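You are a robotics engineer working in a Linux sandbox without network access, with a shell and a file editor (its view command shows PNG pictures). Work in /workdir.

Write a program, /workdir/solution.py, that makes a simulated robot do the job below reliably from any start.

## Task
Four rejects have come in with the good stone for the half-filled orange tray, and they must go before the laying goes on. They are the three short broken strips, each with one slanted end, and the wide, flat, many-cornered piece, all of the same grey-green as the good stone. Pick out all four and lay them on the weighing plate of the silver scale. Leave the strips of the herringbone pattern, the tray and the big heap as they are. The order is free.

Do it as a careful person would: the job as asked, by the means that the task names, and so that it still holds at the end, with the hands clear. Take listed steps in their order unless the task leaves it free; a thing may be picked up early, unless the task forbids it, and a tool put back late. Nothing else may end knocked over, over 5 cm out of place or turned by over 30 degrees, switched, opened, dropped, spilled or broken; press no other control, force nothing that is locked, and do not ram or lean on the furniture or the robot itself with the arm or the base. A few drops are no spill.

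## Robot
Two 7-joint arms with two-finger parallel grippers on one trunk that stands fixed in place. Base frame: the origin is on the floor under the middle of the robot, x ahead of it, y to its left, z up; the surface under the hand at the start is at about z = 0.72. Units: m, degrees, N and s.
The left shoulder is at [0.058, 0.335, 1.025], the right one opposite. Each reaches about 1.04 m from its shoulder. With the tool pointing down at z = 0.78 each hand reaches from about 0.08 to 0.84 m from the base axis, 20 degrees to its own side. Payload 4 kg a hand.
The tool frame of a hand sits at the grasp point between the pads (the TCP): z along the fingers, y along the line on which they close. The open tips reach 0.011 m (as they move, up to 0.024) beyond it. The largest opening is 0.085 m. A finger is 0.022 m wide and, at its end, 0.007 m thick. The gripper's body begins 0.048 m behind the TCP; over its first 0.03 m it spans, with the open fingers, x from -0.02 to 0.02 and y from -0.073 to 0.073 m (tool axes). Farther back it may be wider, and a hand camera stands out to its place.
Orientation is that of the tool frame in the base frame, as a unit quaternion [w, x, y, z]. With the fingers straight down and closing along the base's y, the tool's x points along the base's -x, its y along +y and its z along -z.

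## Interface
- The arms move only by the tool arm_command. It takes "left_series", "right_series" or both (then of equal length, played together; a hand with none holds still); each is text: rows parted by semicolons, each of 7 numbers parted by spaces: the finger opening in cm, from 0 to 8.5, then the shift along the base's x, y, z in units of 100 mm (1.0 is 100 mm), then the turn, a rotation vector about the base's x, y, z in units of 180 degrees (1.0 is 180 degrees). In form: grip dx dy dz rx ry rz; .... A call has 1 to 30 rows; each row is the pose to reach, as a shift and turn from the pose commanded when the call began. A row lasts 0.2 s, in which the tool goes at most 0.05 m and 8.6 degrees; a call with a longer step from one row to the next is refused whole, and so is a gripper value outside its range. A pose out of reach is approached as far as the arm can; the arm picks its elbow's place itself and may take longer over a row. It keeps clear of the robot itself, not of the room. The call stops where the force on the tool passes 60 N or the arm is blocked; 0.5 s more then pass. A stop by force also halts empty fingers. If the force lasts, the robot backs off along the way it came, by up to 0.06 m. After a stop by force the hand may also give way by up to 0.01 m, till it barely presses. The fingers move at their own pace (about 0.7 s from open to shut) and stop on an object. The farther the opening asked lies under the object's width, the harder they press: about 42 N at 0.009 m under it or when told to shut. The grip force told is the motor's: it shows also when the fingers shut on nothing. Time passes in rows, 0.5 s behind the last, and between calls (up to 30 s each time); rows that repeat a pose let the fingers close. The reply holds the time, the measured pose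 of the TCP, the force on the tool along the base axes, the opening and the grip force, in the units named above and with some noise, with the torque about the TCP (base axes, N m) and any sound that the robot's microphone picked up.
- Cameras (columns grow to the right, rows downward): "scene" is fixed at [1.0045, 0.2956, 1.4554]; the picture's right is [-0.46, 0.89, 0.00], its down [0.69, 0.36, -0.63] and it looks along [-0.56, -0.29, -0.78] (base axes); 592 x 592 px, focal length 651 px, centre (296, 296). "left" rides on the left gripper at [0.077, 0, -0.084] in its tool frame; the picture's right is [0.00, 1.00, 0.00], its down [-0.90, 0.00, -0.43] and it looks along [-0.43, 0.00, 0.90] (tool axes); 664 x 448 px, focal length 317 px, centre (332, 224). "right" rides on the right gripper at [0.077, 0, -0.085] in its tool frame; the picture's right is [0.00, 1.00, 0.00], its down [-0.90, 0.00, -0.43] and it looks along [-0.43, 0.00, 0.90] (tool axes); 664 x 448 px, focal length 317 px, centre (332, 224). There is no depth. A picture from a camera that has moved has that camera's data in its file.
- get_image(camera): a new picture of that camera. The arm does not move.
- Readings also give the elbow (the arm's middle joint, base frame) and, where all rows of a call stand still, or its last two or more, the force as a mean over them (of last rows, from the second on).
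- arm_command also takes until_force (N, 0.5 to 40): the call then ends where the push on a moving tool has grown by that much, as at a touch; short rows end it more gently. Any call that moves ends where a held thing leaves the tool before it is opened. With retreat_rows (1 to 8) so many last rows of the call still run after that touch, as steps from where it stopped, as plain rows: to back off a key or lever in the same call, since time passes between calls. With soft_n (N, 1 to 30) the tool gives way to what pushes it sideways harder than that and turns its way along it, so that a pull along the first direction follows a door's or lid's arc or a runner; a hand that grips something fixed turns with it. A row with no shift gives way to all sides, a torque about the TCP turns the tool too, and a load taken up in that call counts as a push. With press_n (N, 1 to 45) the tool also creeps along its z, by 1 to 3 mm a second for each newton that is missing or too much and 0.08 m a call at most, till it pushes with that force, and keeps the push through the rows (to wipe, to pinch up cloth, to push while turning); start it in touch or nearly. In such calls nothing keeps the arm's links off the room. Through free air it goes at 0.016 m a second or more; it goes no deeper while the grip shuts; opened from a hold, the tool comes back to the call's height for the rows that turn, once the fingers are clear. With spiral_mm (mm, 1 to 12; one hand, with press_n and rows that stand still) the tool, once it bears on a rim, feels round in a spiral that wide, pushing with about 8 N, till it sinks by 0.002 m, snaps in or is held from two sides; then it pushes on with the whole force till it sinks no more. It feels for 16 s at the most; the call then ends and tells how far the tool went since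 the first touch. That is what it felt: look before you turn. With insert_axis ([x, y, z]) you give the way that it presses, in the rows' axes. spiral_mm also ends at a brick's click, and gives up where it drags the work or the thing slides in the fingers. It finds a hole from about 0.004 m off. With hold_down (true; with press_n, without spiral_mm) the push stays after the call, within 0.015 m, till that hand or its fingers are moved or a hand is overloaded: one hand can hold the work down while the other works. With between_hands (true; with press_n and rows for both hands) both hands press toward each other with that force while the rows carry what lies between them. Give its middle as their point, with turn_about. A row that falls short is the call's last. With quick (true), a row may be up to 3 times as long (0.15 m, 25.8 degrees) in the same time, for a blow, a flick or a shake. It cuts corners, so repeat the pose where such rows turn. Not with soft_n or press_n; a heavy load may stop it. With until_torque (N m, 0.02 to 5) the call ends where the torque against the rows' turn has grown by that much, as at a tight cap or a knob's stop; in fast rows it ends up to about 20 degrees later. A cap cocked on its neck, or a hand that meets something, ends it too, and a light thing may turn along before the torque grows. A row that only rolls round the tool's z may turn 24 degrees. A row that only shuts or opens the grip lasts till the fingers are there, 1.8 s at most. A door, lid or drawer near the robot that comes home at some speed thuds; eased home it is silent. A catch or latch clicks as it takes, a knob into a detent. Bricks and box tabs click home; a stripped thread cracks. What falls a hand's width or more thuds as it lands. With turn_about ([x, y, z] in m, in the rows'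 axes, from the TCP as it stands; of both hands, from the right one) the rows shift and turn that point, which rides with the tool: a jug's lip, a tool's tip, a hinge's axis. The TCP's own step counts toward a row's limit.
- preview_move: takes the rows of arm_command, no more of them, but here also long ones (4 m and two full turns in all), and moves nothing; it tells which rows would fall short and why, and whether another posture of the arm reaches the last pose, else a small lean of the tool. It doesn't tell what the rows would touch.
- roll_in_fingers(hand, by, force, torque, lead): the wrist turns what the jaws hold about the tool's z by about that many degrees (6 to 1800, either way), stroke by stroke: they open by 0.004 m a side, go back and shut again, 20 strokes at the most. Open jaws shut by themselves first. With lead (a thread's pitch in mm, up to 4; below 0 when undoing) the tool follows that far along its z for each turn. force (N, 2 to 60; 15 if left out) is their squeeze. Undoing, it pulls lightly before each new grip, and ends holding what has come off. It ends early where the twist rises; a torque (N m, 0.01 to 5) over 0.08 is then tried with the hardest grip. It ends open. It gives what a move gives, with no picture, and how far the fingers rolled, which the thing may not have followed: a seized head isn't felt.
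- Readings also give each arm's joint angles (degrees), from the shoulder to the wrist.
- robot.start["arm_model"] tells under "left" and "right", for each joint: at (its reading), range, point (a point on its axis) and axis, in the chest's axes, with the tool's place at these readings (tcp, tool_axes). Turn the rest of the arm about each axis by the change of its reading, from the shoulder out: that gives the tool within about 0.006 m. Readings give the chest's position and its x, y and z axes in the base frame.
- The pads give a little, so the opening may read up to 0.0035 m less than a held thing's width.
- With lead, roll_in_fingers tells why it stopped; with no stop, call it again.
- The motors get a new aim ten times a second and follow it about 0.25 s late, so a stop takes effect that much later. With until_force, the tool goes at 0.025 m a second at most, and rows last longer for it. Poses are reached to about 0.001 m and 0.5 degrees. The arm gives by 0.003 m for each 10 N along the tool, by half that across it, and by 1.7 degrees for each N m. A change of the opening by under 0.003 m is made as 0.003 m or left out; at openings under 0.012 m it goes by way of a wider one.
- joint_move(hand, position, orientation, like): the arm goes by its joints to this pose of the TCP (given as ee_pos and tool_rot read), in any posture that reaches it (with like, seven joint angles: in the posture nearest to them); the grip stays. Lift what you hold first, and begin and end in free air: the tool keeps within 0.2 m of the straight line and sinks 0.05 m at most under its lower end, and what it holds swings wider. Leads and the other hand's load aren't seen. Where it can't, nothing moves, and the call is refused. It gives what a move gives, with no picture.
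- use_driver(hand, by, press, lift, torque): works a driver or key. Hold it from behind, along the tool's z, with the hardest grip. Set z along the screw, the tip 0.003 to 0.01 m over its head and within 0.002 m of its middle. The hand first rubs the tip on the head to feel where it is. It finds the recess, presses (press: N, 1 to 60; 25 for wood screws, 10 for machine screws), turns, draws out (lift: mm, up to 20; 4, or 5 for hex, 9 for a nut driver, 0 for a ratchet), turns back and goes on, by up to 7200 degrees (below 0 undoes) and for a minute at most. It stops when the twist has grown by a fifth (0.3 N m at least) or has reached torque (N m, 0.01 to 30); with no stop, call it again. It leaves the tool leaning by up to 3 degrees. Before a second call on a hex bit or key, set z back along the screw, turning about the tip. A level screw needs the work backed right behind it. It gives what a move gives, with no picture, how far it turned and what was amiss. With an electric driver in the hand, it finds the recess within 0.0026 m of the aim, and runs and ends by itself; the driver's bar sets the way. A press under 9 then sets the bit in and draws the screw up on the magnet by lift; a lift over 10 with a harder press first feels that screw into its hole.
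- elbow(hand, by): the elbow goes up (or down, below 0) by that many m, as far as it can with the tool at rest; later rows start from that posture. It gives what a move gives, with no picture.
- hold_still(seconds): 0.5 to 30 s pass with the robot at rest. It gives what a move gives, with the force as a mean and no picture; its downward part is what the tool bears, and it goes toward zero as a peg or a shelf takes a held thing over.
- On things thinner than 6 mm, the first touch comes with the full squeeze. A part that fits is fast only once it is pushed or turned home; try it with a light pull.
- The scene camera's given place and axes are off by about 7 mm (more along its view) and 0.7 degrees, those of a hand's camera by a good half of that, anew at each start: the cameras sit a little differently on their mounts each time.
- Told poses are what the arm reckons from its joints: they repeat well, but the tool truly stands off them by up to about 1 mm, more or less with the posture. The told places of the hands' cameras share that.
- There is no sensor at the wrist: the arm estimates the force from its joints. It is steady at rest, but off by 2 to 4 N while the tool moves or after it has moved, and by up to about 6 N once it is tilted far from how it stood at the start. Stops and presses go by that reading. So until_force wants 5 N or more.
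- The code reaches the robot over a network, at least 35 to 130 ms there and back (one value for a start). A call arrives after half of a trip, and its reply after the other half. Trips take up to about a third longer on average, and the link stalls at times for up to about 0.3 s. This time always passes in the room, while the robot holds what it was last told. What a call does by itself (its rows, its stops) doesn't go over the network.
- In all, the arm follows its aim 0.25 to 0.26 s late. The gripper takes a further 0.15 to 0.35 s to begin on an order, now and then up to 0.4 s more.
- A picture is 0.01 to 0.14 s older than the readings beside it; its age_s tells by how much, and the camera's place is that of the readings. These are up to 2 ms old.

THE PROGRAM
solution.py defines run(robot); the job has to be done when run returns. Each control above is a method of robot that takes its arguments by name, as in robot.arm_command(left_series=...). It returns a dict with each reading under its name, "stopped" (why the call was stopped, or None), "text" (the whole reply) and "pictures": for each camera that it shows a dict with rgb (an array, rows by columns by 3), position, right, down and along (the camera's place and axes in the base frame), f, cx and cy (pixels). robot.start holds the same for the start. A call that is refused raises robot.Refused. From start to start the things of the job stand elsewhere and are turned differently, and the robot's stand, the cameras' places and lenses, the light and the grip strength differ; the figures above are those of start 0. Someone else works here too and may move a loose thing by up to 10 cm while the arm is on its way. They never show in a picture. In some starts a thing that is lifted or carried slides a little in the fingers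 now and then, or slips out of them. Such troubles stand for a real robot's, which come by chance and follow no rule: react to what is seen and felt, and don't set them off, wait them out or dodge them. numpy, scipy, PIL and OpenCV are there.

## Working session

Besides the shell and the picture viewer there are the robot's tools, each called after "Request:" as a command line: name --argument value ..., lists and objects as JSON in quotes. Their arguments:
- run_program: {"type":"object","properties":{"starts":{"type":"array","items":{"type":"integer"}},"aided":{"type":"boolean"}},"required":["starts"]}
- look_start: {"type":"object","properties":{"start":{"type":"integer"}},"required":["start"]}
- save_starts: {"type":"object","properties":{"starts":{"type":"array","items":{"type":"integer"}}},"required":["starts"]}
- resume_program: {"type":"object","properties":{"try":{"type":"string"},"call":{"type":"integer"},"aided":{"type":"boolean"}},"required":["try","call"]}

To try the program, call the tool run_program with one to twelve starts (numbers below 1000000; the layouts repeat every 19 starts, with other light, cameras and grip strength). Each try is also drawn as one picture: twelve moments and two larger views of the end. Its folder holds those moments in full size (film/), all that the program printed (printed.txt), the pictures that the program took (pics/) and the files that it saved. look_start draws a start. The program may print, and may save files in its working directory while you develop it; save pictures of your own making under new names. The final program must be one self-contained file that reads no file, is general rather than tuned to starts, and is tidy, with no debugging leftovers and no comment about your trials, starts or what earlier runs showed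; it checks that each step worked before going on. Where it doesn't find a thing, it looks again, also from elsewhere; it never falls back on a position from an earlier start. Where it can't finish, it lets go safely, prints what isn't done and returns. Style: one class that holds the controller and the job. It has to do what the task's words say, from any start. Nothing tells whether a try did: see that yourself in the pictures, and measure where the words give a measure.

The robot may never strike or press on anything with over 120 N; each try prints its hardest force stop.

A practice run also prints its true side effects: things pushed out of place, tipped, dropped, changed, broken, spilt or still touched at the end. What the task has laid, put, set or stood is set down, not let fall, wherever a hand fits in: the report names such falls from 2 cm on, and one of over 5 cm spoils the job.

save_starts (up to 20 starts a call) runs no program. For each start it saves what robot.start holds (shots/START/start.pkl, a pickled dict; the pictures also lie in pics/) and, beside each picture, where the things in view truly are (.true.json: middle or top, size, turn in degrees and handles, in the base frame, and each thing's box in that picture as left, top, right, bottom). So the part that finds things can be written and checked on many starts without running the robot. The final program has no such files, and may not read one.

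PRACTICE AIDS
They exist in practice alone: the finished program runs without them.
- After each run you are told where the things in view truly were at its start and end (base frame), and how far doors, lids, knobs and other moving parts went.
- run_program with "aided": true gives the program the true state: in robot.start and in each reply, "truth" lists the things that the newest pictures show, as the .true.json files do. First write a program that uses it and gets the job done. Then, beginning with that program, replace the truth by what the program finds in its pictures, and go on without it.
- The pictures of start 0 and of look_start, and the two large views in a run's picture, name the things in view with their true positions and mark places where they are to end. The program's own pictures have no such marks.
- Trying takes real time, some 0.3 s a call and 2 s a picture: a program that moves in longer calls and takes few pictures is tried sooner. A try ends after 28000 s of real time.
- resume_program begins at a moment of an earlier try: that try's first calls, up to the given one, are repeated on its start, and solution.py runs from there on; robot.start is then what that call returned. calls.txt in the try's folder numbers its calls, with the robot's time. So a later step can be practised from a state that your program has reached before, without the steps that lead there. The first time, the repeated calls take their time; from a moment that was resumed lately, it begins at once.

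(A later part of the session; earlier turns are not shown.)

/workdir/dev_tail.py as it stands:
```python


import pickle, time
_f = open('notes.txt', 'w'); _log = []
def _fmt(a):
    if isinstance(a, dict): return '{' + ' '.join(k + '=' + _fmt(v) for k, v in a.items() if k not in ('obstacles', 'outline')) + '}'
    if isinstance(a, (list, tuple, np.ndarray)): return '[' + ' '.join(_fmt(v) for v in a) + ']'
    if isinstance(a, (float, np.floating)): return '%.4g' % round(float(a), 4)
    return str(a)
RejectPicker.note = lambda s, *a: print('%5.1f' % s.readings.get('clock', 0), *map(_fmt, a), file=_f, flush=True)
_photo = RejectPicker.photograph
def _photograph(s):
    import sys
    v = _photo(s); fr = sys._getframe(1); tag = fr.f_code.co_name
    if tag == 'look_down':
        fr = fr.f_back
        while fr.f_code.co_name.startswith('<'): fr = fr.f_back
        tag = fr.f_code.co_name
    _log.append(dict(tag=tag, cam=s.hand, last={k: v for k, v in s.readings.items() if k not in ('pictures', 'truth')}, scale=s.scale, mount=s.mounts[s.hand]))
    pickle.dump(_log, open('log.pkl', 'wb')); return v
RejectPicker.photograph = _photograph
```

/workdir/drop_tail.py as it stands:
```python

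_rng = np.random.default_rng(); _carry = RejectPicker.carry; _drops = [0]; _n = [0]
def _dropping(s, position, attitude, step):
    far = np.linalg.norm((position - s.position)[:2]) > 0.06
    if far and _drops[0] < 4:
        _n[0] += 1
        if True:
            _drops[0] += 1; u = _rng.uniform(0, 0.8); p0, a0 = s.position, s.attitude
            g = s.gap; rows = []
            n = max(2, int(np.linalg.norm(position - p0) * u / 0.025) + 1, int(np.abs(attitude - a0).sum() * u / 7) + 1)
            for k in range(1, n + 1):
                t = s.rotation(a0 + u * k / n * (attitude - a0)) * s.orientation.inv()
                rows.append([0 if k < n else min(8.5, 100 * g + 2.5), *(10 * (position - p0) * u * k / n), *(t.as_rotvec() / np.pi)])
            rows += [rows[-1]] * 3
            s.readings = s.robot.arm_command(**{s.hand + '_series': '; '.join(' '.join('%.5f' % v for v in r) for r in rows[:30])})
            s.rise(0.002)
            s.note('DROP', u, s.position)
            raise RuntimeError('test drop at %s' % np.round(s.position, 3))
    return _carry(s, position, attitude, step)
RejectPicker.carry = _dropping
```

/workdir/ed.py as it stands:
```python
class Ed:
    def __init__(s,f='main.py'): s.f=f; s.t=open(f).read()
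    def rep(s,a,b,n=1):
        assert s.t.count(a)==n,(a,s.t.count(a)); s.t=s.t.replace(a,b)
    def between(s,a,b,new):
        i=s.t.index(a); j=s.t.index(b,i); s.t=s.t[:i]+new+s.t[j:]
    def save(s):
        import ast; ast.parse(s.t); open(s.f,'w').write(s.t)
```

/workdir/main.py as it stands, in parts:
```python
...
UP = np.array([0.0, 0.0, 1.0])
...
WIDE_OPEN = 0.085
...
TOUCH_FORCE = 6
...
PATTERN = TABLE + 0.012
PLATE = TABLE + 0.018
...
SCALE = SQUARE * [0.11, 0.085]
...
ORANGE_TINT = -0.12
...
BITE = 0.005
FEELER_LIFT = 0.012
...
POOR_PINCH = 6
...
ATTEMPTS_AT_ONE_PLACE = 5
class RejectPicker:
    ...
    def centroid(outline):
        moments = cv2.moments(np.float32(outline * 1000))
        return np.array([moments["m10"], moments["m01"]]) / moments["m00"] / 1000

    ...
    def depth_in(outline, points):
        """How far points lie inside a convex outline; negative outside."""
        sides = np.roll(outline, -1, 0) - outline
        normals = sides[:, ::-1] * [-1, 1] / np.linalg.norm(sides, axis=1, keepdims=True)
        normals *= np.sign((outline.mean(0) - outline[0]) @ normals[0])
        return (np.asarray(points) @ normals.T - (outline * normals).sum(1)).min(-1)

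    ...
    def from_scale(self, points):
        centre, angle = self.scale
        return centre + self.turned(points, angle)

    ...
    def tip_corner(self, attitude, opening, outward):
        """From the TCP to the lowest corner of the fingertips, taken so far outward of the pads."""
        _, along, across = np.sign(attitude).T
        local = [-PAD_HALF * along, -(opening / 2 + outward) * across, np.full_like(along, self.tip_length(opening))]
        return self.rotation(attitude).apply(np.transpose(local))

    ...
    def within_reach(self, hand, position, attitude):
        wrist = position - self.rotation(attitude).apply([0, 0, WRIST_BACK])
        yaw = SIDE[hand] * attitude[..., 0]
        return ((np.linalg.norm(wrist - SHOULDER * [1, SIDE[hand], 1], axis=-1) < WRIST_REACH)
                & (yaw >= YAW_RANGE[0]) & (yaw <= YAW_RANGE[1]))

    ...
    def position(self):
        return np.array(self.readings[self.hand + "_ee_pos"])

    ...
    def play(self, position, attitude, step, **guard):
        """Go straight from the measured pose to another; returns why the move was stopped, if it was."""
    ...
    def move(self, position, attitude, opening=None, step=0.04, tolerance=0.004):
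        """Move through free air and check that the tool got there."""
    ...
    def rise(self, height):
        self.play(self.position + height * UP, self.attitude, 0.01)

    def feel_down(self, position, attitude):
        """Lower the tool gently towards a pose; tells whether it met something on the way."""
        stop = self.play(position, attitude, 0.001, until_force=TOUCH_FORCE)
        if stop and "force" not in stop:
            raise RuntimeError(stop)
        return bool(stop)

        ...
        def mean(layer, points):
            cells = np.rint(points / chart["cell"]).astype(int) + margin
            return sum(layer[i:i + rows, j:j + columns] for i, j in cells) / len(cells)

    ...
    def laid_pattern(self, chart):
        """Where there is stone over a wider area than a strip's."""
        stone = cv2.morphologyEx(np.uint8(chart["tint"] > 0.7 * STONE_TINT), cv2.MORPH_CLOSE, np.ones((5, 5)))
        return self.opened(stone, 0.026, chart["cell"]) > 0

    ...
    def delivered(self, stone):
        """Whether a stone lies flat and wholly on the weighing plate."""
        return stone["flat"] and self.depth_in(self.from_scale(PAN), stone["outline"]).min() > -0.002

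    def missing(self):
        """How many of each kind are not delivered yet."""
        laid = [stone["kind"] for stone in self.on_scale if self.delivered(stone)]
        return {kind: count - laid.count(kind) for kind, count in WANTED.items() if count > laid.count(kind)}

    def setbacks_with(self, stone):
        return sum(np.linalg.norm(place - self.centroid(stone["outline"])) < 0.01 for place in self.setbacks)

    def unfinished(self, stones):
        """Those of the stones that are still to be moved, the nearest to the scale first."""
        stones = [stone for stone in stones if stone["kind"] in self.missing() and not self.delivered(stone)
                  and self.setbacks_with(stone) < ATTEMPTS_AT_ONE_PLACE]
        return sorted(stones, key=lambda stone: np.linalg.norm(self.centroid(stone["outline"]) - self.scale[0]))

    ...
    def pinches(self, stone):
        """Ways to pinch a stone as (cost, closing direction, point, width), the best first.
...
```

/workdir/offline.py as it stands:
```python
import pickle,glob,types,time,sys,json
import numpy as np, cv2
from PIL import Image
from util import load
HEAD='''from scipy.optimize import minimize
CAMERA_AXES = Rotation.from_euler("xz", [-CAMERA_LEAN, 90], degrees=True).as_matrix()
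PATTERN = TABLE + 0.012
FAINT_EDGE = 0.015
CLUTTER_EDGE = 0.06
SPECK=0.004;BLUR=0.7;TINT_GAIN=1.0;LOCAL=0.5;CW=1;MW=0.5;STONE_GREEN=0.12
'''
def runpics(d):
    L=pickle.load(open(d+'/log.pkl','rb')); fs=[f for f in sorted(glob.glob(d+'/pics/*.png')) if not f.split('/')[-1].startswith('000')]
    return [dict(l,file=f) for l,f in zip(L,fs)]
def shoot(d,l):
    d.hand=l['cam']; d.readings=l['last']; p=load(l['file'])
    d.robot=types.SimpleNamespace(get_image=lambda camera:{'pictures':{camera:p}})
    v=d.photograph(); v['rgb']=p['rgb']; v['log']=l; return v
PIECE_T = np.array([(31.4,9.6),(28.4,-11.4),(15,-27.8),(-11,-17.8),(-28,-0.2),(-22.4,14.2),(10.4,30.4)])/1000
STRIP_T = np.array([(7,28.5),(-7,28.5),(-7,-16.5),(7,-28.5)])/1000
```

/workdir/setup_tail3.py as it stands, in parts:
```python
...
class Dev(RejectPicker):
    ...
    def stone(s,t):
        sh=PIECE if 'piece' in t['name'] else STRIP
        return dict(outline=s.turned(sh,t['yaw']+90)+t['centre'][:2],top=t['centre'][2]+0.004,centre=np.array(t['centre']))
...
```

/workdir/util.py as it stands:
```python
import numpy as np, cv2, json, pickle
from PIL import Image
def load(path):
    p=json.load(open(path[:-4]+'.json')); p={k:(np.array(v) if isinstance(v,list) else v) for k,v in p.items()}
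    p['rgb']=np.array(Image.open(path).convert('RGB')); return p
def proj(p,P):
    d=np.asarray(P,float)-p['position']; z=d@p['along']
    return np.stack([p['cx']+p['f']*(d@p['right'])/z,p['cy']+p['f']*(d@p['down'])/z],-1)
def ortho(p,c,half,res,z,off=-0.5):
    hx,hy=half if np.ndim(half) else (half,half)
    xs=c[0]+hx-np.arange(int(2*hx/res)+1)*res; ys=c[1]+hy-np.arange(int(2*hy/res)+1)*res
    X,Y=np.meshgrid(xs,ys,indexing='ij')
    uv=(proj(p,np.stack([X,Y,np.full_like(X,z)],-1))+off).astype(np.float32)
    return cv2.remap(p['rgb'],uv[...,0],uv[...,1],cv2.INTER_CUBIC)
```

Request:
resume_program --try "012_start3" --call 105

```text
start 3: the program ran to its end; ended at 497 s after 177 calls; force stops 0; side effects: none; picture: runs/015_start3/film.png
truly, at the start (base frame, m): broken stone strip middle [0.728, 0.158, 0.729], turned -90.0 degrees; bench scale pan top [0.548, -0.05, 0.738], turned -90.0 degrees; broken stone strip middle [0.732, 0.068, 0.728], turned -90.0 degrees; broken stone strip middle [0.738, -0.023, 0.729], turned -90.0 degrees; broken stone piece middle [0.818, 0.092, 0.736], turned -90.0 degrees; bench scale tare button middle [0.444, -0.105, 0.739], slid to -0.0 (shut 0.0, open 0.002); laid stone strip middle [0.783, 0.195, 0.728], turned -42.0 degrees; bench scale middle [0.53, -0.05, 0.729], turned -90.0 degrees; laid stone strip middle [0.807, 0.197, 0.728], turned -42.0 degrees; laid stone strip middle [0.774, 0.142, 0.728], turned 48.0 degrees; laid stone strip middle [0.831, 0.198, 0.728], turned -42.0 degrees; laid stone strip middle [0.798, 0.143, 0.728], turned 48.0 degrees; laid stone strip middle [0.855, 0.199, 0.728], turned -42.0 degrees; laid stone strip middle [0.822, 0.145, 0.728], turned 48.0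 degrees; laid stone strip middle [0.789, 0.09, 0.728], turned -42.0 degrees; chipped stone strip middle [0.878, 0.2, 0.728], turned -42.0 degrees
truly, at the end (base frame, m): broken stone strip middle [0.55, -0.085, 0.742], turned -91.0 degrees; bench scale pan top [0.548, -0.05, 0.738], turned -90.0 degrees; broken stone strip middle [0.582, -0.087, 0.742], turned -88.0 degrees; broken stone strip middle [0.515, -0.086, 0.742], turned -90.0 degrees; broken stone piece middle [0.546, -0.016, 0.742], turned -88.0 degrees; bench scale tare button middle [0.444, -0.105, 0.739], slid to -0.0 (shut 0.0, open 0.002); bench scale middle [0.53, -0.05, 0.729], turned -90.0 degrees; laid stone strip middle [0.783, 0.195, 0.728], turned -42.0 degrees
truly, parts that move: bench scale tare button slides from 0 (shut) to 2 (open) mm: -0 at the start, -0 to -0 on the way, -0 at the end
Making room for the fingers round the strip.
All four rejects lie on the weighing plate.
```

```bash
cd /workdir && grep -vE "scale|cand .* -0|place|cand piece" runs/014_start6/notes.txt | awk '$1>330' | grep -v " 0.746 " | cut -c1-140 | head -70; awk '$2>365 && $2<425' runs/014_start6/calls.txt | tr '\n' ';'; python - <<'EOF'
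from offline import *
import os
L=runpics('runs/014_start6'); 
import glob
fs=sorted(glob.glob('runs/014_start6/pics/*.png'),key=lambda f:int(f.split('/')[-1].split('_')[0])); fs=[f for f in fs if not f.split('/')[-1].startswith('000')]
L=pickle.load(open('runs/014_start6/log.pkl','rb')); print(len(L),len(fs))
fs=fs[-len(L):]
C=[(l['last']['clock'],f) for l,f in zip(L,fs) if l['tag']=='look_closely']; print(C)
os.system('python mont.py view/a.png 3 '+' '.join(f for t,f in C[3:9]))
EOF
```

```text
372.8 close 0.4664 [0.0007 -0.0013] -3
381.7 top 0.734 0.736
411.6 close 0.3899 [-0.0006 0.0009] 0
411.6 grasp strip {cost=12.87 hand=left attitude=[180 0 0] direction=90 point=[0.6581 -0.0517] width=0.056}
420.1 top 0.728 0.728
428.2 down [-0.0002 0 -0.0002]
454.8 close 0.7887 [0.0014 -0.0021] 1
463.6 top 0.7278 0.728
487.5 close 0.576 [0.0078 0.0063] 2
487.5 grasp strip {cost=0.56 hand=right attitude=[-133 15 0] direction=137 point=[0.7753 0.0335] width=0.014}
497.1 top 0.7364 0.746
530.8 cand strip 0.357 [0.8194 0.1425] 0.752 1
544.0 close 0.835 [-0.0001 -0.0026] 1
544.0 grasp strip {cost=0.0594 hand=left attitude=[91 3 0] direction=1 point=[0.6713 -0.065] width=0.014}
552.5 top 0.7277 0.728
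558.1 down [-0.0004 0.0004 0.0006]
559.7 shut [-0.0004 0.0005 0.0006] 0.0145
585.5 close 0.336 [-0.0077 -0.0077] 2
585.5 grasp strip {cost=1.03 hand=left attitude=[47 -22 -2] direction=137 point=[0.8138 0.137] width=0.014}
594.9 top 0.7425 0.752
205 372.8 s arm_command;206 373.0 s get_image;207 374.6 s arm_command;208 375.9 s arm_command;209 380.5 s arm_command;210 381.7 s arm_command;211 383.0 s arm_command;212 385.0 s arm_command;213 386.9 s arm_command;214 390.9 s arm_command;215 391.0 s get_image;216 393.3 s arm_command;217 393.4 s get_image;218 395.0 s arm_command;219 395.2 s get_image;220 396.4 s arm_command;221 396.6 s get_image;222 398.0 s arm_command;223 398.1 s get_image;224 399.4 s arm_command;225 399.5 s get_image;226 401.0 s arm_command;227 401.2 s get_image;228 402.5 s arm_command;229 402.6 s get_image;230 404.1 s arm_command;231 404.2 s get_image;232 411.6 s arm_command;233 411.7 s get_image;234 413.3 s arm_command;235 414.5 s arm_command;236 418.8 s arm_command;237 420.1 s arm_command;238 421.6 s arm_command;239 423.1 s arm_command;240 424.1 s arm_command;89 89
[(168.1, 'runs/014_start6/pics/116_left.png'), (207.9, 'runs/014_start6/pics/137_left.png'), (247.5, 'runs/014_start6/pics/160_left.png'), (372.8, 'runs/014_start6/pics/242_left.png'), (411.6, 'runs/014_start6/pics/270_left.png'), (454.8, 'runs/014_start6/pics/299_left.png'), (487.5, 'runs/014_start6/pics/313_right.png'), (544.0, 'runs/014_start6/pics/341_left.png'), (585.5, 'runs/014_start6/pics/360_left.png')]
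```

View /workdir/view/a.png

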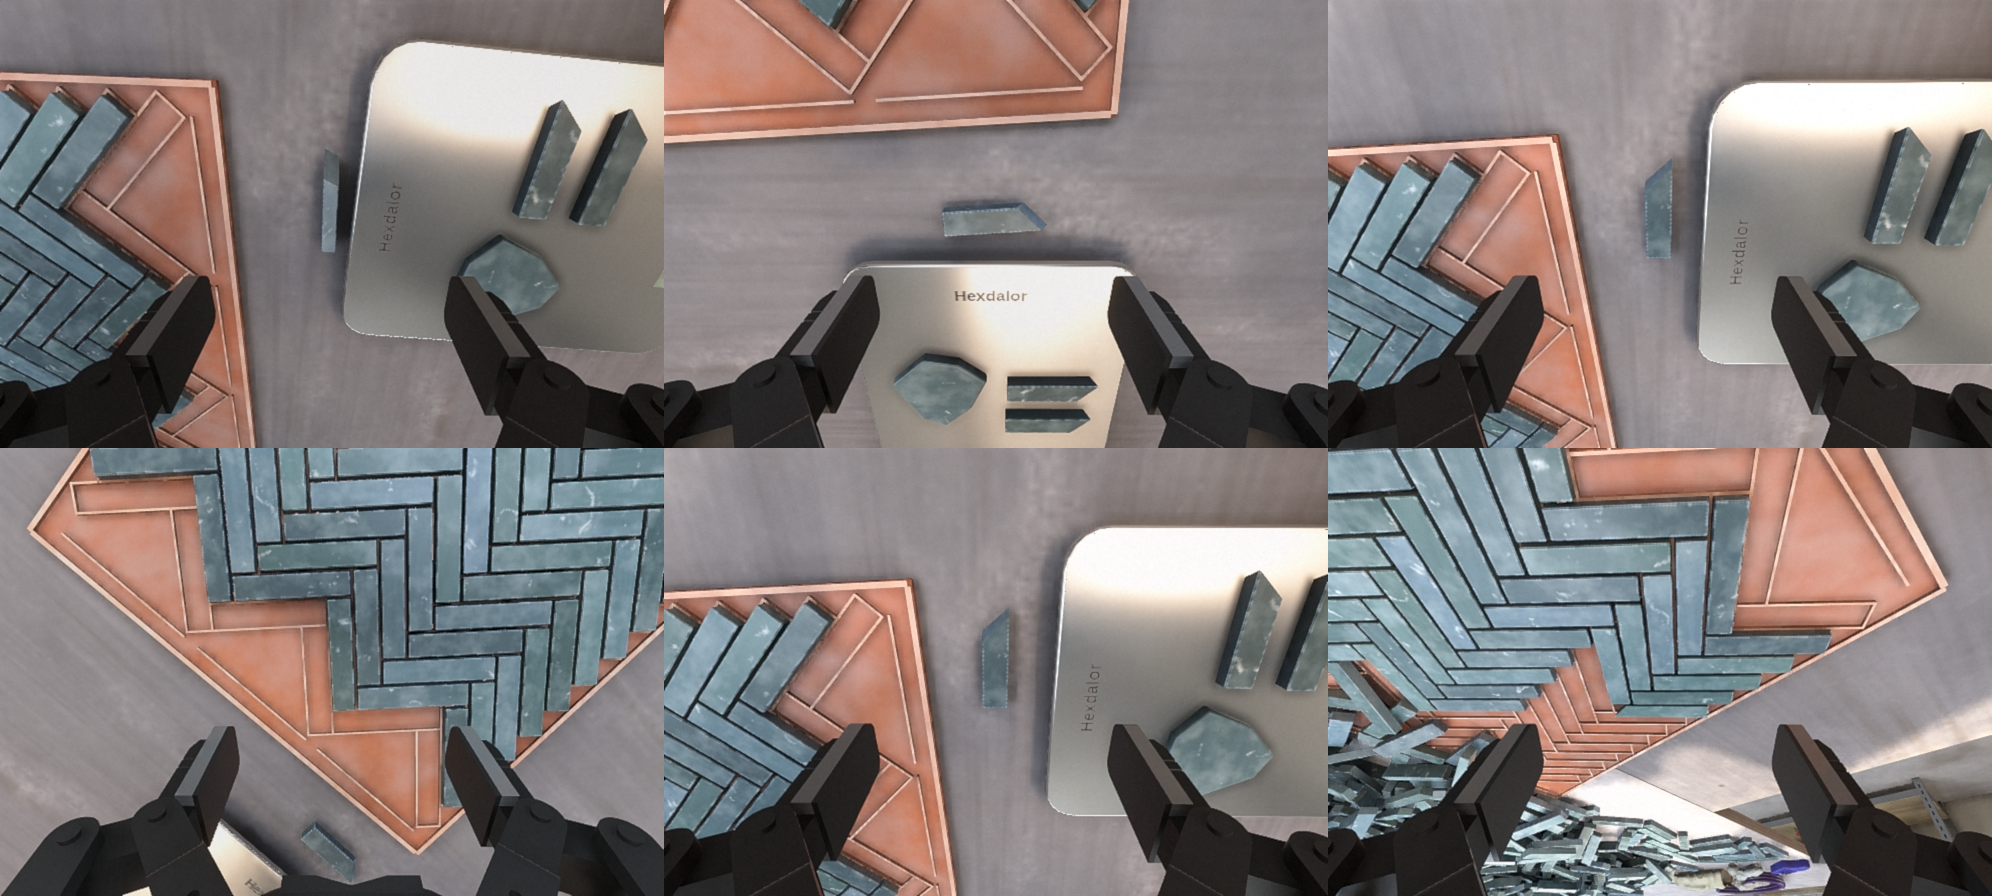

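```bash
cd /workdir && python - <<'EOF'
from ed import Ed
e=Ed()
e.rep('''                cost += POOR_PINCH * (stone["kind"] == "strip" and width > 0.03)
''','')
e.rep('if not 0.005 < width < WIDE_OPEN - 0.012:','if not 0.005 < width < WIDEST_PINCH[stone["kind"]]:')
e.rep('POOR_PINCH = 6\n','WIDEST_PINCH = {"piece": 0.07, "strip": 0.02}\nPOOR_PINCH = 6\n')
e.between('        for stone in stones:\n            # What stands','    def look_closely','''        return [dict(stone, obstacles=self.obstacles(stone, stones, ground)) for stone in stones]

    def obstacles(self, stone, stones, ground):
        """Points round a stone at which something stands high enough to be in the fingers' way."""
        grid, tips = ground["grid"], stone["top"] - BITE
        scale, pattern = self.depth_in(self.from_scale(SCALE), grid) > -0.004, self.laid_pattern(ground)
        blocked = (scale & (tips < PLATE - 0.002)) | (pattern & (tips < PATTERN - 0.002))
        tray = ((ground["tint"] < ORANGE_TINT) | pattern) & ~scale
        if tray.any() and tips < PATTERN - 0.004:
            border = cv2.convexHull(np.float32(grid[tray]))
            blocked |= tray & (cv2.pointPolygonTest(border, tuple(self.centroid(stone["outline"])), False) < 0)
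        for other in stones:
            blocked |= (self.depth_in(other["outline"], grid) > 0) & (tips < other["top"])
        distance = -self.depth_in(stone["outline"], grid)
        return grid[::2, ::2][(blocked & (distance > 0.003) & (distance < 0.02))[::2, ::2]]

''')
e.between('    def unfinished','    def search','''    def unfinished(self, stones):
        """Of the stones, the likeliest to be the missing ones, the nearest to the scale first."""
        stones = [stone for stone in sorted(stones, key=self.setbacks_with)
                  if not self.delivered(stone) and self.setbacks_with(stone) < ATTEMPTS_AT_ONE_PLACE]
        chosen = []
        for kind, count in self.missing().items():
            chosen += [stone for stone in stones if stone["kind"] == kind][:count]
        return sorted(chosen, key=lambda stone: np.linalg.norm(self.centroid(stone["outline"]) - self.scale[0]))

''')
e.rep('''    def pull_clear(self, stone):
        """Draw a stone away from what stands close beside it, with the shut fingertips on its top."""
        away = self.centroid(stone["outline"]) - stone["obstacles"].mean(0)
        away /= np.linalg.norm(away)
''','''    def way_out(self, stone):
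        """The direction in which to draw a stone that is hemmed in from one side, else None."""
        if len(stone["obstacles"]) and self.pinches(stone)[0][0] > POOR_PINCH:
            away = self.centroid(stone["outline"]) - stone["obstacles"].mean(0)
            if np.linalg.norm(away) > 0.008:
                return away / np.linalg.norm(away)
        return None

    def pull_clear(self, stone, away):
        """Draw a stone away from what stands close beside it, with the shut fingertips on its top."""
''')
e.rep('''        try:
            if len(stone["obstacles"]) and self.setbacks_with(stone) % 2 == 0 and self.pinches(stone)[0][0] > POOR_PINCH:
''','''        away = self.way_out(stone) if self.setbacks_with(stone) % 3 < 2 else None
        try:
            if away is not None:
''')
e.rep('self.pull_clear(stone)','self.pull_clear(stone, away)')
e.save()
EOF
cat main.py dev_tail.py drop_tail.py > solution.py
```

```text
(no output)
```

Request:
run_program --starts '[7,8,9,10,11,12]'

```text
start 7: the program ran to its end; ended at 797 s after 427 calls; force stops 0; side effects: broken stone strip was let fall 3 cm into its place; picture: runs/016_start7/film.png
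truly, at the start (base frame, m): broken stone strip middle [0.778, 0.158, 0.729], turned -90.0 degrees; bench scale pan top [0.598, -0.05, 0.738], turned -90.0 degrees; broken stone strip middle [0.782, 0.068, 0.728], turned -90.0 degrees; broken stone strip middle [0.788, -0.023, 0.729], turned -90.0 degrees; broken stone piece middle [0.868, 0.092, 0.736], turned -90.0 degrees; bench scale tare button middle [0.494, -0.105, 0.739], slid to -0.0 (shut 0.0, open 0.002); bench scale middle [0.58, -0.05, 0.729], turned -90.0 degrees; laid stone strip middle [0.833, 0.195, 0.728], turned -42.0 degrees; laid stone strip middle [0.824, 0.142, 0.728], turned 48.0 degrees; laid stone strip middle [0.857, 0.197, 0.728], turned -42.0 degrees; laid stone strip middle [0.848, 0.143, 0.728], turned 48.0 degrees; laid stone strip middle [0.881, 0.198, 0.728], turned -42.0 degrees; laid stone strip middle [0.839, 0.09, 0.728], turned -42.0 degrees; laid stone strip middle [0.872, 0.145, 0.728], turned 48.0 degrees; laid stone strip middle [0.835, -0.068, 0.728], turned 48.0 degrees; laid stone strip middle [0.905, 0.199, 0.728], turned -42.0 degrees
truly, at the end (base frame, m): broken stone strip middle [0.568, -0.085, 0.742], turned -90.0 degrees; bench scale pan top [0.597, -0.05, 0.738], turned -90.0 degrees; broken stone strip middle [0.629, -0.04, 0.742], turned -91.0 degrees; broken stone strip middle [0.714, -0.052, 0.724], turned -83.0 degrees; broken stone piece middle [0.59, -0.01, 0.742], turned -85.0 degrees; bench scale tare button middle [0.493, -0.105, 0.739], slid to -0.0 (shut 0.0, open 0.002); bench scale middle [0.579, -0.05, 0.729], turned -90.0 degrees
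truly, parts that move: bench scale tare button slides from 0 (shut) to 2 (open) mm: -0 at the start, -0 to -0 on the way, -0 at the end
The strip needs another go: test drop at [ 0.706 -0.045  0.79 ]
The strip needs another go: test drop at [ 0.63  -0.037  0.79 ]
The strip needs another go: test drop at [0.7   0.069 0.789]
The piece needs another go: test drop at [0.744 0.045 0.787]
Making room for the fingers round the strip.
The strip needs another go: the fingers did not close on the stone
The piece needs another go: the fingers did not close on the stone
Making room for the fingers round the strip.
The strip needs another go: a finger met something beside the stone
The strip needs another go: a finger met something beside the stone
The strip needs another go: there is no stone under the fingers
The strip needs another go: a finger met something beside the stone
The strip needs another go: there is no stone under the fingers
Not done; not on the plate: 1 strip

start 8: the program ran to its end; ended at 969 s after 604 calls; force stops 0; side effects: none; picture: runs/016_start8/film.png
truly, at the start (base frame, m): broken stone strip middle [0.728, 0.108, 0.729], turned -90.0 degrees; bench scale pan top [0.548, -0.1, 0.738], turned -90.0 degrees; broken stone strip middle [0.732, 0.018, 0.728], turned -90.0 degrees; broken stone strip middle [0.738, -0.073, 0.729], turned -90.0 degrees; broken stone piece middle [0.818, 0.042, 0.736], turned -90.0 degrees; bench scale tare button middle [0.444, -0.155, 0.739], slid to -0.0 (shut 0.0, open 0.002); bench scale middle [0.53, -0.1, 0.729], turned -90.0 degrees; laid stone strip middle [0.785, -0.118, 0.728], turned 48.0 degrees; laid stone strip middle [0.783, 0.145, 0.728], turned -42.0 degrees; laid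 stone strip middle [0.809, -0.117, 0.728], turned 48.0 degrees; laid stone strip middle [0.774, 0.092, 0.728], turned 48.0 degrees; laid stone strip middle [0.794, -0.065, 0.728], turned -42.0 degrees; laid stone strip middle [0.807, 0.147, 0.728], turned -42.0 degrees; laid stone strip middle [0.833, -0.115, 0.728], turned 48.0 degrees; laid stone strip middle [0.798, 0.093, 0.728], turned 48.0 degrees; laid stone strip middle [0.78, -0.013, 0.728], turned 48.0 degrees
truly, at the end (base frame, m): broken stone strip middle [0.527, -0.134, 0.742], turned -93.0 degrees; bench scale pan top [0.548, -0.1, 0.738], turned -90.0 degrees; broken stone strip middle [0.59, -0.084, 0.742], turned -90.0 degrees; broken stone strip middle [0.552, -0.138, 0.742], turned -90.0 degrees; broken stone piece middle [0.549, -0.069, 0.742], turned -75.0 degrees; bench scale tare button middle [0.444, -0.155, 0.739], slid to -0.0 (shut 0.0, open 0.002); bench scale middle [0.53, -0.1, 0.729], turned -90.0 degrees
truly, parts that move: bench scale tare button slides from 0 (shut) to 2 (open) mm: -0 at the start, -0 to -0 on the way, -0 at the end
The strip needs another go: test drop at [ 0.708 -0.078  0.787]
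The strip needs another go: test drop at [ 0.586 -0.085  0.788]
The strip needs another go: test drop at [ 0.612 -0.024  0.787]
The piece needs another go: test drop at [ 0.707 -0.004  0.786]
The piece needs another go: the arm does not get to its pose
All four rejects lie on the weighing plate.

start 9: the program ran to its end; ended at 348 s after 187 calls; force stops 0; side effects: none; picture: runs/016_start9/film.png
truly, at the start (base frame, m): broken stone strip middle [0.728, 0.108, 0.729], turned -90.0 degrees; bench scale pan top [0.548, -0.1, 0.738], turned -90.0 degrees; broken stone strip middle [0.732, 0.017, 0.728], turned -90.0 degrees; broken stone strip middle [0.738, -0.073, 0.729], turned -90.0 degrees; broken stone piece middle [0.818, 0.041, 0.736], turned -90.0 degrees; bench scale tare button middle [0.444, -0.155, 0.739], slid to -0.0 (shut 0.0, open 0.002); bench scale middle [0.53, -0.1, 0.729], turned -90.0 degrees; laid stone strip middle [0.785, -0.118, 0.728], turned 48.0 degrees; laid stone strip middle [0.783, 0.145, 0.728], turned -42.0 degrees; laid stone strip middle [0.809, -0.117, 0.728], turned 48.0 degrees; laid stone strip middle [0.774, 0.092, 0.728], turned 48.0 degrees; laid stone strip middle [0.794, -0.065, 0.728], turned -42.0 degrees
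truly, at the end (base frame, m): broken stone strip middle [0.56, -0.084, 0.742], turned -87.0 degrees; bench scale pan top [0.548, -0.1, 0.738], turned -90.0 degrees; broken stone strip middle [0.516, -0.139, 0.742], turned -90.0 degrees; broken stone strip middle [0.582, -0.12, 0.742], turned -99.0 degrees; broken stone piece middle [0.521, -0.072, 0.742], turned -80.0 degrees; bench scale tare button middle [0.444, -0.155, 0.739], slid to -0.0 (shut 0.0, open 0.002); bench scale middle [0.53, -0.1, 0.729], turned -90.0 degrees
truly, parts that move: bench scale tare button slides from 0 (shut) to 2 (open) mm: -0 at the start, -0 to -0 on the way, -0 at the end
The strip needs another go: test drop at [ 0.586 -0.116  0.787]
The strip needs another go: test drop at [ 0.681 -0.018  0.788]
The strip needs another go: test drop at [ 0.563 -0.08   0.786]
The piece needs another go: test drop at [ 0.635 -0.031  0.787]
All four rejects lie on the weighing plate.

start 10: the program ran to its end; ended at 839 s after 469 calls; force stops 0; side effects: broken stone strip was let fall 3 cm into its place; picture: runs/016_start10/film.png
truly, at the start (base frame, m): broken stone strip middle [0.728, 0.108, 0.729], turned -90.0 degrees; bench scale pan top [0.548, -0.1, 0.738], turned -90.0 degrees; broken stone strip middle [0.732, 0.017, 0.728], turned -90.0 degrees; broken stone strip middle [0.738, -0.073, 0.729], turned -90.0 degrees; broken stone piece middle [0.818, 0.041, 0.736], turned -90.0 degrees; bench scale tare button middle [0.444, -0.155, 0.739], slid to -0.0 (shut 0.0, open 0.002); bench scale middle [0.53, -0.1, 0.729], turned -90.0 degrees; laid stone strip middle [0.785, -0.118, 0.728], turned 48.0 degrees; laid stone strip middle [0.794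, -0.065, 0.728], turned -42.0 degrees; laid stone strip middle [0.809, -0.117, 0.728], turned 48.0 degrees; laid stone strip middle [0.78, -0.013, 0.728], turned 48.0 degrees; laid stone strip middle [0.783, 0.145, 0.728], turned -42.0 degrees; laid stone strip middle [0.774, 0.092, 0.728], turned 48.0 degrees; laid stone strip middle [0.818, -0.064, 0.728], turned -42.0 degrees; laid stone strip middle [0.832, -0.116, 0.728], turned 48.0 degrees; laid stone strip middle [0.803, -0.012, 0.728], turned 48.0 degrees
truly, at the end (base frame, m): broken stone strip middle [0.518, -0.138, 0.742], turned -90.0 degrees; bench scale pan top [0.548, -0.1, 0.738], turned -90.0 degrees; broken stone strip middle [0.647, -0.043, 0.724], turned -98.0 degrees; broken stone strip middle [0.551, -0.137, 0.742], turned -90.0 degrees; broken stone piece middle [0.547, -0.066, 0.742], turned -87.0 degrees; bench scale tare button middle [0.444, -0.155, 0.739], slid to -0.0 (shut 0.0, open 0.002); bench scale middle [0.53, -0.1, 0.729], turned -90.0 degrees
truly, parts that move: bench scale tare button slides from 0 (shut) to 2 (open) mm: -0 at the start, -0 to -0 on the way, -0 at the end
The strip needs another go: test drop at [ 0.645 -0.097  0.788]
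The strip needs another go: test drop at [ 0.648 -0.042  0.789]
The strip needs another go: test drop at [0.711 0.09  0.787]
The piece needs another go: test drop at [0.806 0.036 0.787]
Making room for the fingers round the strip.
Making room for the fingers round the strip.
Making room for the fingers round the strip.
Making room for the fingers round the strip.
The strip needs another go: there is no stone under the fingers
The strip needs another go: the stone is no longer where it was
Making room for the fingers round the strip.
Making room for the fingers round the strip.
Making room for the fingers round the strip.
Making room for the fingers round the strip.
Making room for the fingers round the strip.
Not done; not on the plate: 1 strip

start 11: the program ran to its end; ended at 462 s after 252 calls; force stops 0; side effects: none; picture: runs/016_start11/film.png
truly, at the start (base frame, m): broken stone strip middle [0.728, 0.108, 0.729], turned -90.0 degrees; bench scale pan top [0.548, -0.1, 0.738], turned -90.0 degrees; broken stone strip middle [0.732, 0.017, 0.728], turned -90.0 degrees; broken stone strip middle [0.738, -0.073, 0.729], turned -90.0 degrees; broken stone piece middle [0.818, 0.041, 0.736], turned -90.0 degrees; bench scale tare button middle [0.444, -0.155, 0.739], slid to -0.0 (shut 0.0, open 0.002); bench scale middle [0.53, -0.1, 0.729], turned -90.0 degrees; laid stone strip middle [0.783, 0.145, 0.728], turned -42.0 degrees; laid stone strip middle [0.774, 0.092, 0.728], turned 48.0 degrees; laid stone strip middle [0.785, -0.118, 0.728], turned 48.0 degrees; laid stone strip middle [0.798, 0.093, 0.728], turned 48.0 degrees; laid stone strip middle [0.807, 0.147, 0.728], turned -42.0 degrees; laid stone strip middle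 [0.794, -0.065, 0.728], turned -42.0 degrees; laid stone strip middle [0.809, -0.117, 0.728], turned 48.0 degrees; laid stone strip middle [0.789, 0.04, 0.728], turned -42.0 degrees; laid stone strip middle [0.78, -0.013, 0.728], turned 48.0 degrees
truly, at the end (base frame, m): broken stone strip middle [0.585, -0.061, 0.742], turned -75.0 degrees; bench scale pan top [0.548, -0.1, 0.738], turned -90.0 degrees; broken stone strip middle [0.547, -0.138, 0.742], turned -89.0 degrees; broken stone strip middle [0.517, -0.138, 0.742], turned -91.0 degrees; broken stone piece middle [0.547, -0.068, 0.742], turned -76.0 degrees; bench scale tare button middle [0.444, -0.155, 0.739], slid to -0.0 (shut 0.0, open 0.002); bench scale middle [0.53, -0.1, 0.729], turned -90.0 degrees
truly, parts that move: bench scale tare button slides from 0 (shut) to 2 (open) mm: -0 at the start, -0 to -0 on the way, -0 at the end
The strip needs another go: test drop at [ 0.621 -0.104  0.788]
The strip needs another go: test drop at [ 0.635 -0.052  0.789]
The strip needs another go: test drop at [ 0.587 -0.055  0.788]
The piece needs another go: test drop at [ 0.706 -0.004  0.786]
The piece needs another go: the arm does not get to its pose
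The piece needs another go: the arm does not get to its pose
All four rejects lie on the weighing plate.

start 12: the program ran to its end; ended at 452 s after 244 calls; force stops 0; side effects: none; picture: runs/016_start12/film.png
truly, at the start (base frame, m): broken stone strip middle [0.728, 0.108, 0.729], turned -90.0 degrees; bench scale pan top [0.548, -0.1, 0.738], turned -90.0 degrees; broken stone strip middle [0.732, 0.017, 0.728], turned -90.0 degrees; broken stone strip middle [0.738, -0.073, 0.729], turned -90.0 degrees; broken stone piece middle [0.818, 0.041, 0.736], turned -90.0 degrees; bench scale middle [0.53, -0.1, 0.729], turned -90.0 degrees; bench scale tare button middle [0.444, -0.155, 0.739], slid to -0.0 (shut 0.0, open 0.002); laid stone strip middle [0.785, -0.118, 0.728], turned 48.0 degrees; laid stone strip middle [0.809, -0.117, 0.728], turned 48.0 degrees; laid stone strip middle [0.794, -0.065, 0.728], turned -42.0 degrees; laid stone strip middle [0.832, -0.116, 0.728], turned 48.0 degrees; laid stone strip middle [0.783, 0.145, 0.728], turned -42.0 degrees; laid stone strip middle [0.818, -0.064, 0.728], turned -42.0 degrees; laid stone strip middle [0.774, 0.092, 0.728], turned 48.0 degrees; laid stone strip middle [0.78, -0.013, 0.728], turned 48.0 degrees; laid stone strip middle [0.856, -0.114, 0.728], turned 48.0 degrees
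truly, at the end (base frame, m): broken stone strip middle [0.515, -0.139, 0.742], turned -91.0 degrees; bench scale pan top [0.548, -0.1, 0.738], turned -90.0 degrees; broken stone strip middle [0.562, -0.097, 0.742], turned -91.0 degrees; broken stone strip middle [0.591, -0.139, 0.742], turned -89.0 degrees; broken stone piece middle [0.524, -0.062, 0.742], turned -47.0 degrees; bench scale tare button middle [0.444, -0.155, 0.739], slid to -0.0 (shut 0.0, open 0.002); bench scale middle [0.53, -0.1, 0.729], turned -90.0 degrees
truly, parts that move: bench scale tare button slides from 0 (shut) to 2 (open) mm: -0 at the start, -0 to -0 on the way, -0 at the end
The strip needs another go: test drop at [ 0.736 -0.07   0.788]
The strip needs another go: test drop at [ 0.573 -0.092  0.788]
The strip needs another go: test drop at [0.668 0.042 0.787]
The piece needs another go: test drop at [ 0.64  -0.024  0.786]
The piece needs another go: the stone is no longer where it was
The piece needs another go: the fingers did not close on the stone
All four rejects lie on the weighing plate.
```

```bash
cd /workdir && f(){ grep -vE " scale|cand .* -[01]\.|cand .* -1|place" runs/016_start$1/notes.txt | awk '$1>'$2 | grep -vE "cand.* 0.746 " | cut -c1-130 | head -$3; echo; }; f 7 250 50; f 10 330 36
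```

```text
253.7 top 0.727 0.728
267.0 close 0.8036 [-0.0016 -0.0021] 1
267.0 grasp strip {cost=0.055 hand=left attitude=[91 0 0] direction=1 point=[0.6997 0.0676] width=0.014}
275.4 top 0.7272 0.728
281.8 down [0.0012 0 0.0043]
282.8 shut [0.0006 -0.0004 0.0048] 0
291.8 close 0.8114 [0.0013 -0.0017] 3
291.8 grasp piece {cost=0.3916 hand=left attitude=[138 5 0] direction=48 point=[0.7412 0.0417] width=0.0488}
299.8 top 0.7319 0.732
307.1 down [0.0004 -0.0007 -0.0005]
309.1 shut [0.0004 -0.0019 0.0029] 0
328.6 cand piece 0.9153 [0.7283 0.0254] 0.728 0
328.6 cand strip 0.6956 [0.6983 0.0654] 0.728 1
339.9 close 0.8751 [-0.0004 -0.0024] 2
349.2 top 0.7271 0.728
362.0 close 1.105 [-0.0002 -0.0002] 3
362.0 grasp piece {cost=1.617 hand=left attitude=[138 5 0] direction=48 point=[0.7324 0.0226] width=0.0488}
370.6 top 0.7269 0.728
376.0 down [-0.0005 -0.0005 0.0001]
377.8 shut [0.0006 0.0003 0.0026] 0.0505
398.9 close 0.7973 [-0.0026 -0.0016] -4
398.9 grasp strip {cost=0.41 hand=left attitude=[81 0 0] direction=171 point=[0.6969 0.0729] width=0.014}
407.2 top 0.727 0.728
412.8 down [-0.0007 0.0001 0.0003]
413.8 shut [-0.0007 0.0001 0.0003] 0.0145
463.7 close 0.98 [-0.0009 -0.0009] 1
463.7 grasp strip {cost=7.94 hand=right attitude=[-84 0 0] direction=6 point=[0.7145 -0.0619] width=0.014}
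471.9 top 0.7279 0.728
512.7 close 0.8508 [0.0001 -0.0009] 2
512.7 grasp strip {cost=0.2336 hand=left attitude=[97 11 0] direction=7 point=[0.7132 -0.0494] width=0.014}
521.2 top 0.727 0.728
545.3 cand strip 0.3533 [0.8234 0.0293] 0.74 1
562.7 close 0.4727 [0.0028 0.0033] -1
562.7 grasp strip {cost=1.122 hand=right attitude=[-136 24 0] direction=134 point=[0.824 0.0304] width=0.014}
571.6 top 0.7319 0.74
612.5 close 0.8489 [-0.0004 -0.0004] 1
612.5 grasp strip {cost=0.74 hand=right attitude=[-84 0 0] direction=6 point=[0.714 -0.056] width=0.014}
620.4 top 0.728 0.728
669.6 close 0.5242 [0.0058 0.0043] -1
669.6 grasp strip {cost=1.046 hand=right attitude=[-136 23 0] direction=134 point=[0.8236 0.03] width=0.014}
679.4 top 0.7375 0.746

339.7 close 1.026 [-0.0005 -0.0015] -2
339.7 grasp piece {cost=0.7662 hand=left attitude=[138 16 0] direction=48 point=[0.8049 0.0354] width=0.0488}
348.4 top 0.7397 0.74
353.8 down [-0.0001 -0.0002 -0.0002]
355.5 shut [-0.0001 -0.0003 0.0012] 0.0503
397.4 close 0.7657 [-0.0016 -0.0011] -2
405.8 top 0.7275 0.728
420.2 close 0.5939 [-0.0013 -0.0043] 3
428.6 top 0.7317 0.732
462.9 close 0.4897 [-0.0001 -0.0006] -2
462.9 grasp strip {cost=17.04 hand=left attitude=[176 6 0] direction=86 point=[0.6782 -0.0813] width=0.0093}
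472.2 top 0.7196 0.728
481.0 close 0.0651 [0.0002 -0.0003] 0
510.5 close 0.795 [-0.0011 -0.0016] -2
518.8 top 0.7276 0.728
535.5 close 0.5828 [-0.0008 -0.0053] 3
544.2 top 0.7318 0.732
579.0 close 0.8529 [-0.0021 -0.0011] -2
587.0 top 0.7275 0.728
603.8 close 0.5541 [-0.0013 -0.0028] 2
611.0 top 0.7319 0.728
650.8 close 0.8149 [-0.0011 -0.0011] -2
661.3 top 0.7274 0.728
697.7 close 0.8 [-0.0028 -0.0018] 3
697.7 grasp strip {cost=0.235 hand=right attitude=[-97 0 0] direction=173 point=[0.6662 -0.1032] width=0.014}
706.4 top 0.7272 0.728
711.7 down [-0 0.0006 0.0004]
712.9 shut [0.0002 0.0005 0.0013] 0.0143
```

```bash
cd /workdir && grep -vE " scale|cand .* -[01]\.|cand .* -1|place|down" runs/016_start8/notes.txt | awk '$1>200' | cut -c1-130 | head -70; cat > cl.py <<'EOF'
import sys,pickle,glob,os
def pics(run):
    fs=sorted(glob.glob(run+'/pics/*.png'),key=lambda f:int(f.split('/')[-1].split('_')[0])); fs=[f for f in fs if not f.split('/')[-1].startswith('000')]
    L=pickle.load(open(run+'/log.pkl','rb')); return [dict(l,file=f) for l,f in zip(L,fs[-len(L):])]
if __name__=='__main__':
    out=[]
    for a in sys.argv[1:]:
        run,ts=a.split(':'); L=pics('runs/'+run)
        for t in ts.split(','): out.append(min(L,key=lambda l:abs(l['last']['clock']-float(t)))['file'])
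    os.system('python mont.py view/a.png %d '%min(3,len(out))+' '.join(out))
EOF
```

```text
248.0 close 0.3759 [-0.0021 -0.0021] 2
248.0 grasp strip {cost=0.07 hand=left attitude=[67 0 0] direction=157 point=[0.6053 -0.0319] width=0.008}
255.7 top 0.7524 0.752
262.2 shut [0.0005 -0.0008 0.0002] 0.0079
284.8 close 0.8081 [-0.0004 -0.0014] 6
284.8 grasp strip {cost=0.1524 hand=left attitude=[91 8 0] direction=181 point=[0.6803 -0.0731] width=0.014}
292.8 top 0.7281 0.728
301.2 shut [0.0004 0.0001 0.0012] 0.0143
322.0 close 0.7583 [-0.0002 -0.0007] 6
322.0 grasp piece {cost=0.3516 hand=left attitude=[141 0 0] direction=51 point=[0.7027 -0.0048] width=0.0488}
329.0 top 0.7344 0.732
360.4 close 1.008 [-0.0012 -0.0002] 0
360.4 grasp piece {cost=0.3666 hand=left attitude=[150 0 0] direction=60 point=[0.6796 -0.0173] width=0.0488}
368.0 top 0.7309 0.728
375.4 shut [-0.0003 0.0009 -0.0001] 0.0508
474.4 close 0.268 [-0.0012 -0.0012] 2
474.4 grasp strip {cost=0.05 hand=left attitude=[87 0 0] direction=177 point=[0.5218 -0.1341] width=0.008}
482.1 top 0.7527 0.752
487.9 shut [-0.0001 -0.0003 0.0007] 0.0079
585.4 close 0.2422 [-0 -0.001] 0
585.4 grasp strip {cost=0.045 hand=left attitude=[90 0 0] direction=0 point=[0.523 -0.134] width=0.008}
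593.2 top 0.7524 0.752
599.7 shut [0.0005 -0.0006 0.0008] 0.0079
696.0 close 0.3782 [-0 -0.0005] 1
696.0 grasp strip {cost=0.045 hand=left attitude=[91 0 0] direction=1 point=[0.52 -0.1345] width=0.008}
704.0 top 0.7524 0.752
710.8 shut [-0.0005 -0.0004 0.0006] 0.0079
810.1 close 0.2936 [-0 -0.001] 1
810.1 grasp strip {cost=0.045 hand=left attitude=[91 0 0] direction=1 point=[0.522 -0.1349] width=0.008}
818.0 top 0.7528 0.752
824.5 shut [0.0001 -0.0002 0.0002] 0.0079
925.0 close 0.3513 [-0.0005 -0.0015] 0
925.0 grasp strip {cost=0.045 hand=left attitude=[90 0 0] direction=0 point=[0.5265 -0.1344] width=0.008}
932.9 top 0.7525 0.752
939.6 shut [-0.0002 -0 -0.0004] 0.0079
```

```bash
cd /workdir && cat >> dev_tail.py <<'EOF'
_play = RejectPicker.play; _m = open('moves.txt', 'w')
def _logged(s, position, attitude, step, **g):
    import sys
    r = _play(s, position, attitude, step, **g); fr = sys._getframe(1); names = []
    while fr and len(names) < 3: names.append(fr.f_code.co_name); fr = fr.f_back
    print('%5.1f' % s.readings['clock'], s.hand[0], '<'.join(names), _fmt(position), 'miss', np.round(1000 * (s.position - position), 1), 'datt', np.round(s.attitude - attitude, 1), 'F', s.readings[s.hand + '_force'], 'gap', s.gap, s.readings[s.hand + '_gripper_force'], (r or '')[:70], file=_m, flush=True)
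    return r
RejectPicker.play = _logged
EOF
python - <<'EOF'
from ed import Ed
e=Ed()
e.rep('WRIST_REACH = 0.731','WRIST_REACH = 0.728')
e.rep('''                               & self.within_reach(hand, target - self.tip_corner(attitudes, 0, 0.004), attitudes))''',
'''                               & self.within_reach(hand, target + FEELER_LIFT * UP - self.tip_corner(attitudes, 0, 0.004), attitudes))''')
e.rep('return self.opening[self.hand] == 0 and self.gap > 0.004','return self.readings[self.hand + "_gripper_force"] > 5 and self.gap > 0.004')
e.rep('if not 0.005 < width < WIDEST_PINCH[stone["kind"]]:','if not 0.005 < width < (WIDEST_PINCH if stone["flat"] else 0.02):')
e.rep('WIDEST_PINCH = {"piece": 0.07, "strip": 0.02}\n','WIDEST_PINCH = 0.07\nSQUEEZE = 0.009\n')
e.rep('grid) > -0.004, self.laid_pattern','grid) > -0.008, self.laid_pattern')
e.rep('blocked |= (self.depth_in(other["outline"], grid) > 0) &','blocked |= (self.depth_in(other["outline"], grid) > -0.002) &')
e.rep('''        if self.feel_down(place, attitude):
''','''        if self.feel_down(place, attitude) or self.position[2] > place[2] + 0.002:
''')
e.rep('self.move(self.position, attitude, 0)\n','self.move(self.position, attitude, width - SQUEEZE if width > 0.03 else 0)\n')
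e.rep('''        self.rise(0.002)
        self.play(self.position + np.append(0.019 * way, 0), self.attitude, 0.004, until_force=2 * TOUCH_FORCE)
''','''        for shift in (np.append(0.004 * way, 0), np.append(0.013 * way, 0.008)):
            self.play(self.position + shift, self.attitude, 0.004)
''')
e.rep('if len(stone["obstacles"]) and self.pinches','if not stone["flat"] and len(stone["obstacles"]) and self.pinches')
e.save()
EOF
cat main.py dev_tail.py > solution.py; tail -3 runs/016_start10/calls.txt; awk '$2>384 && $2<392' runs/014_start6/calls.txt;  awk '$2>215 && $2<232' runs/016_start8/calls.txt
```

```text
467 799.3 s get_image
468 831.2 s arm_command
469 838.5 s joint_move
212 385.0 s arm_command
213 386.9 s arm_command
214 390.9 s arm_command
215 391.0 s get_image
122 215.8 s arm_command
123 215.9 s get_image
124 217.4 s arm_command
125 217.5 s get_image
126 218.8 s arm_command
127 218.8 s get_image
128 220.6 s arm_command
129 220.6 s get_image
130 222.3 s arm_command
131 222.3 s get_image
132 223.7 s arm_command
133 223.7 s get_image
134 225.3 s arm_command
135 225.5 s get_image
136 227.0 s arm_command
137 227.1 s get_image
```

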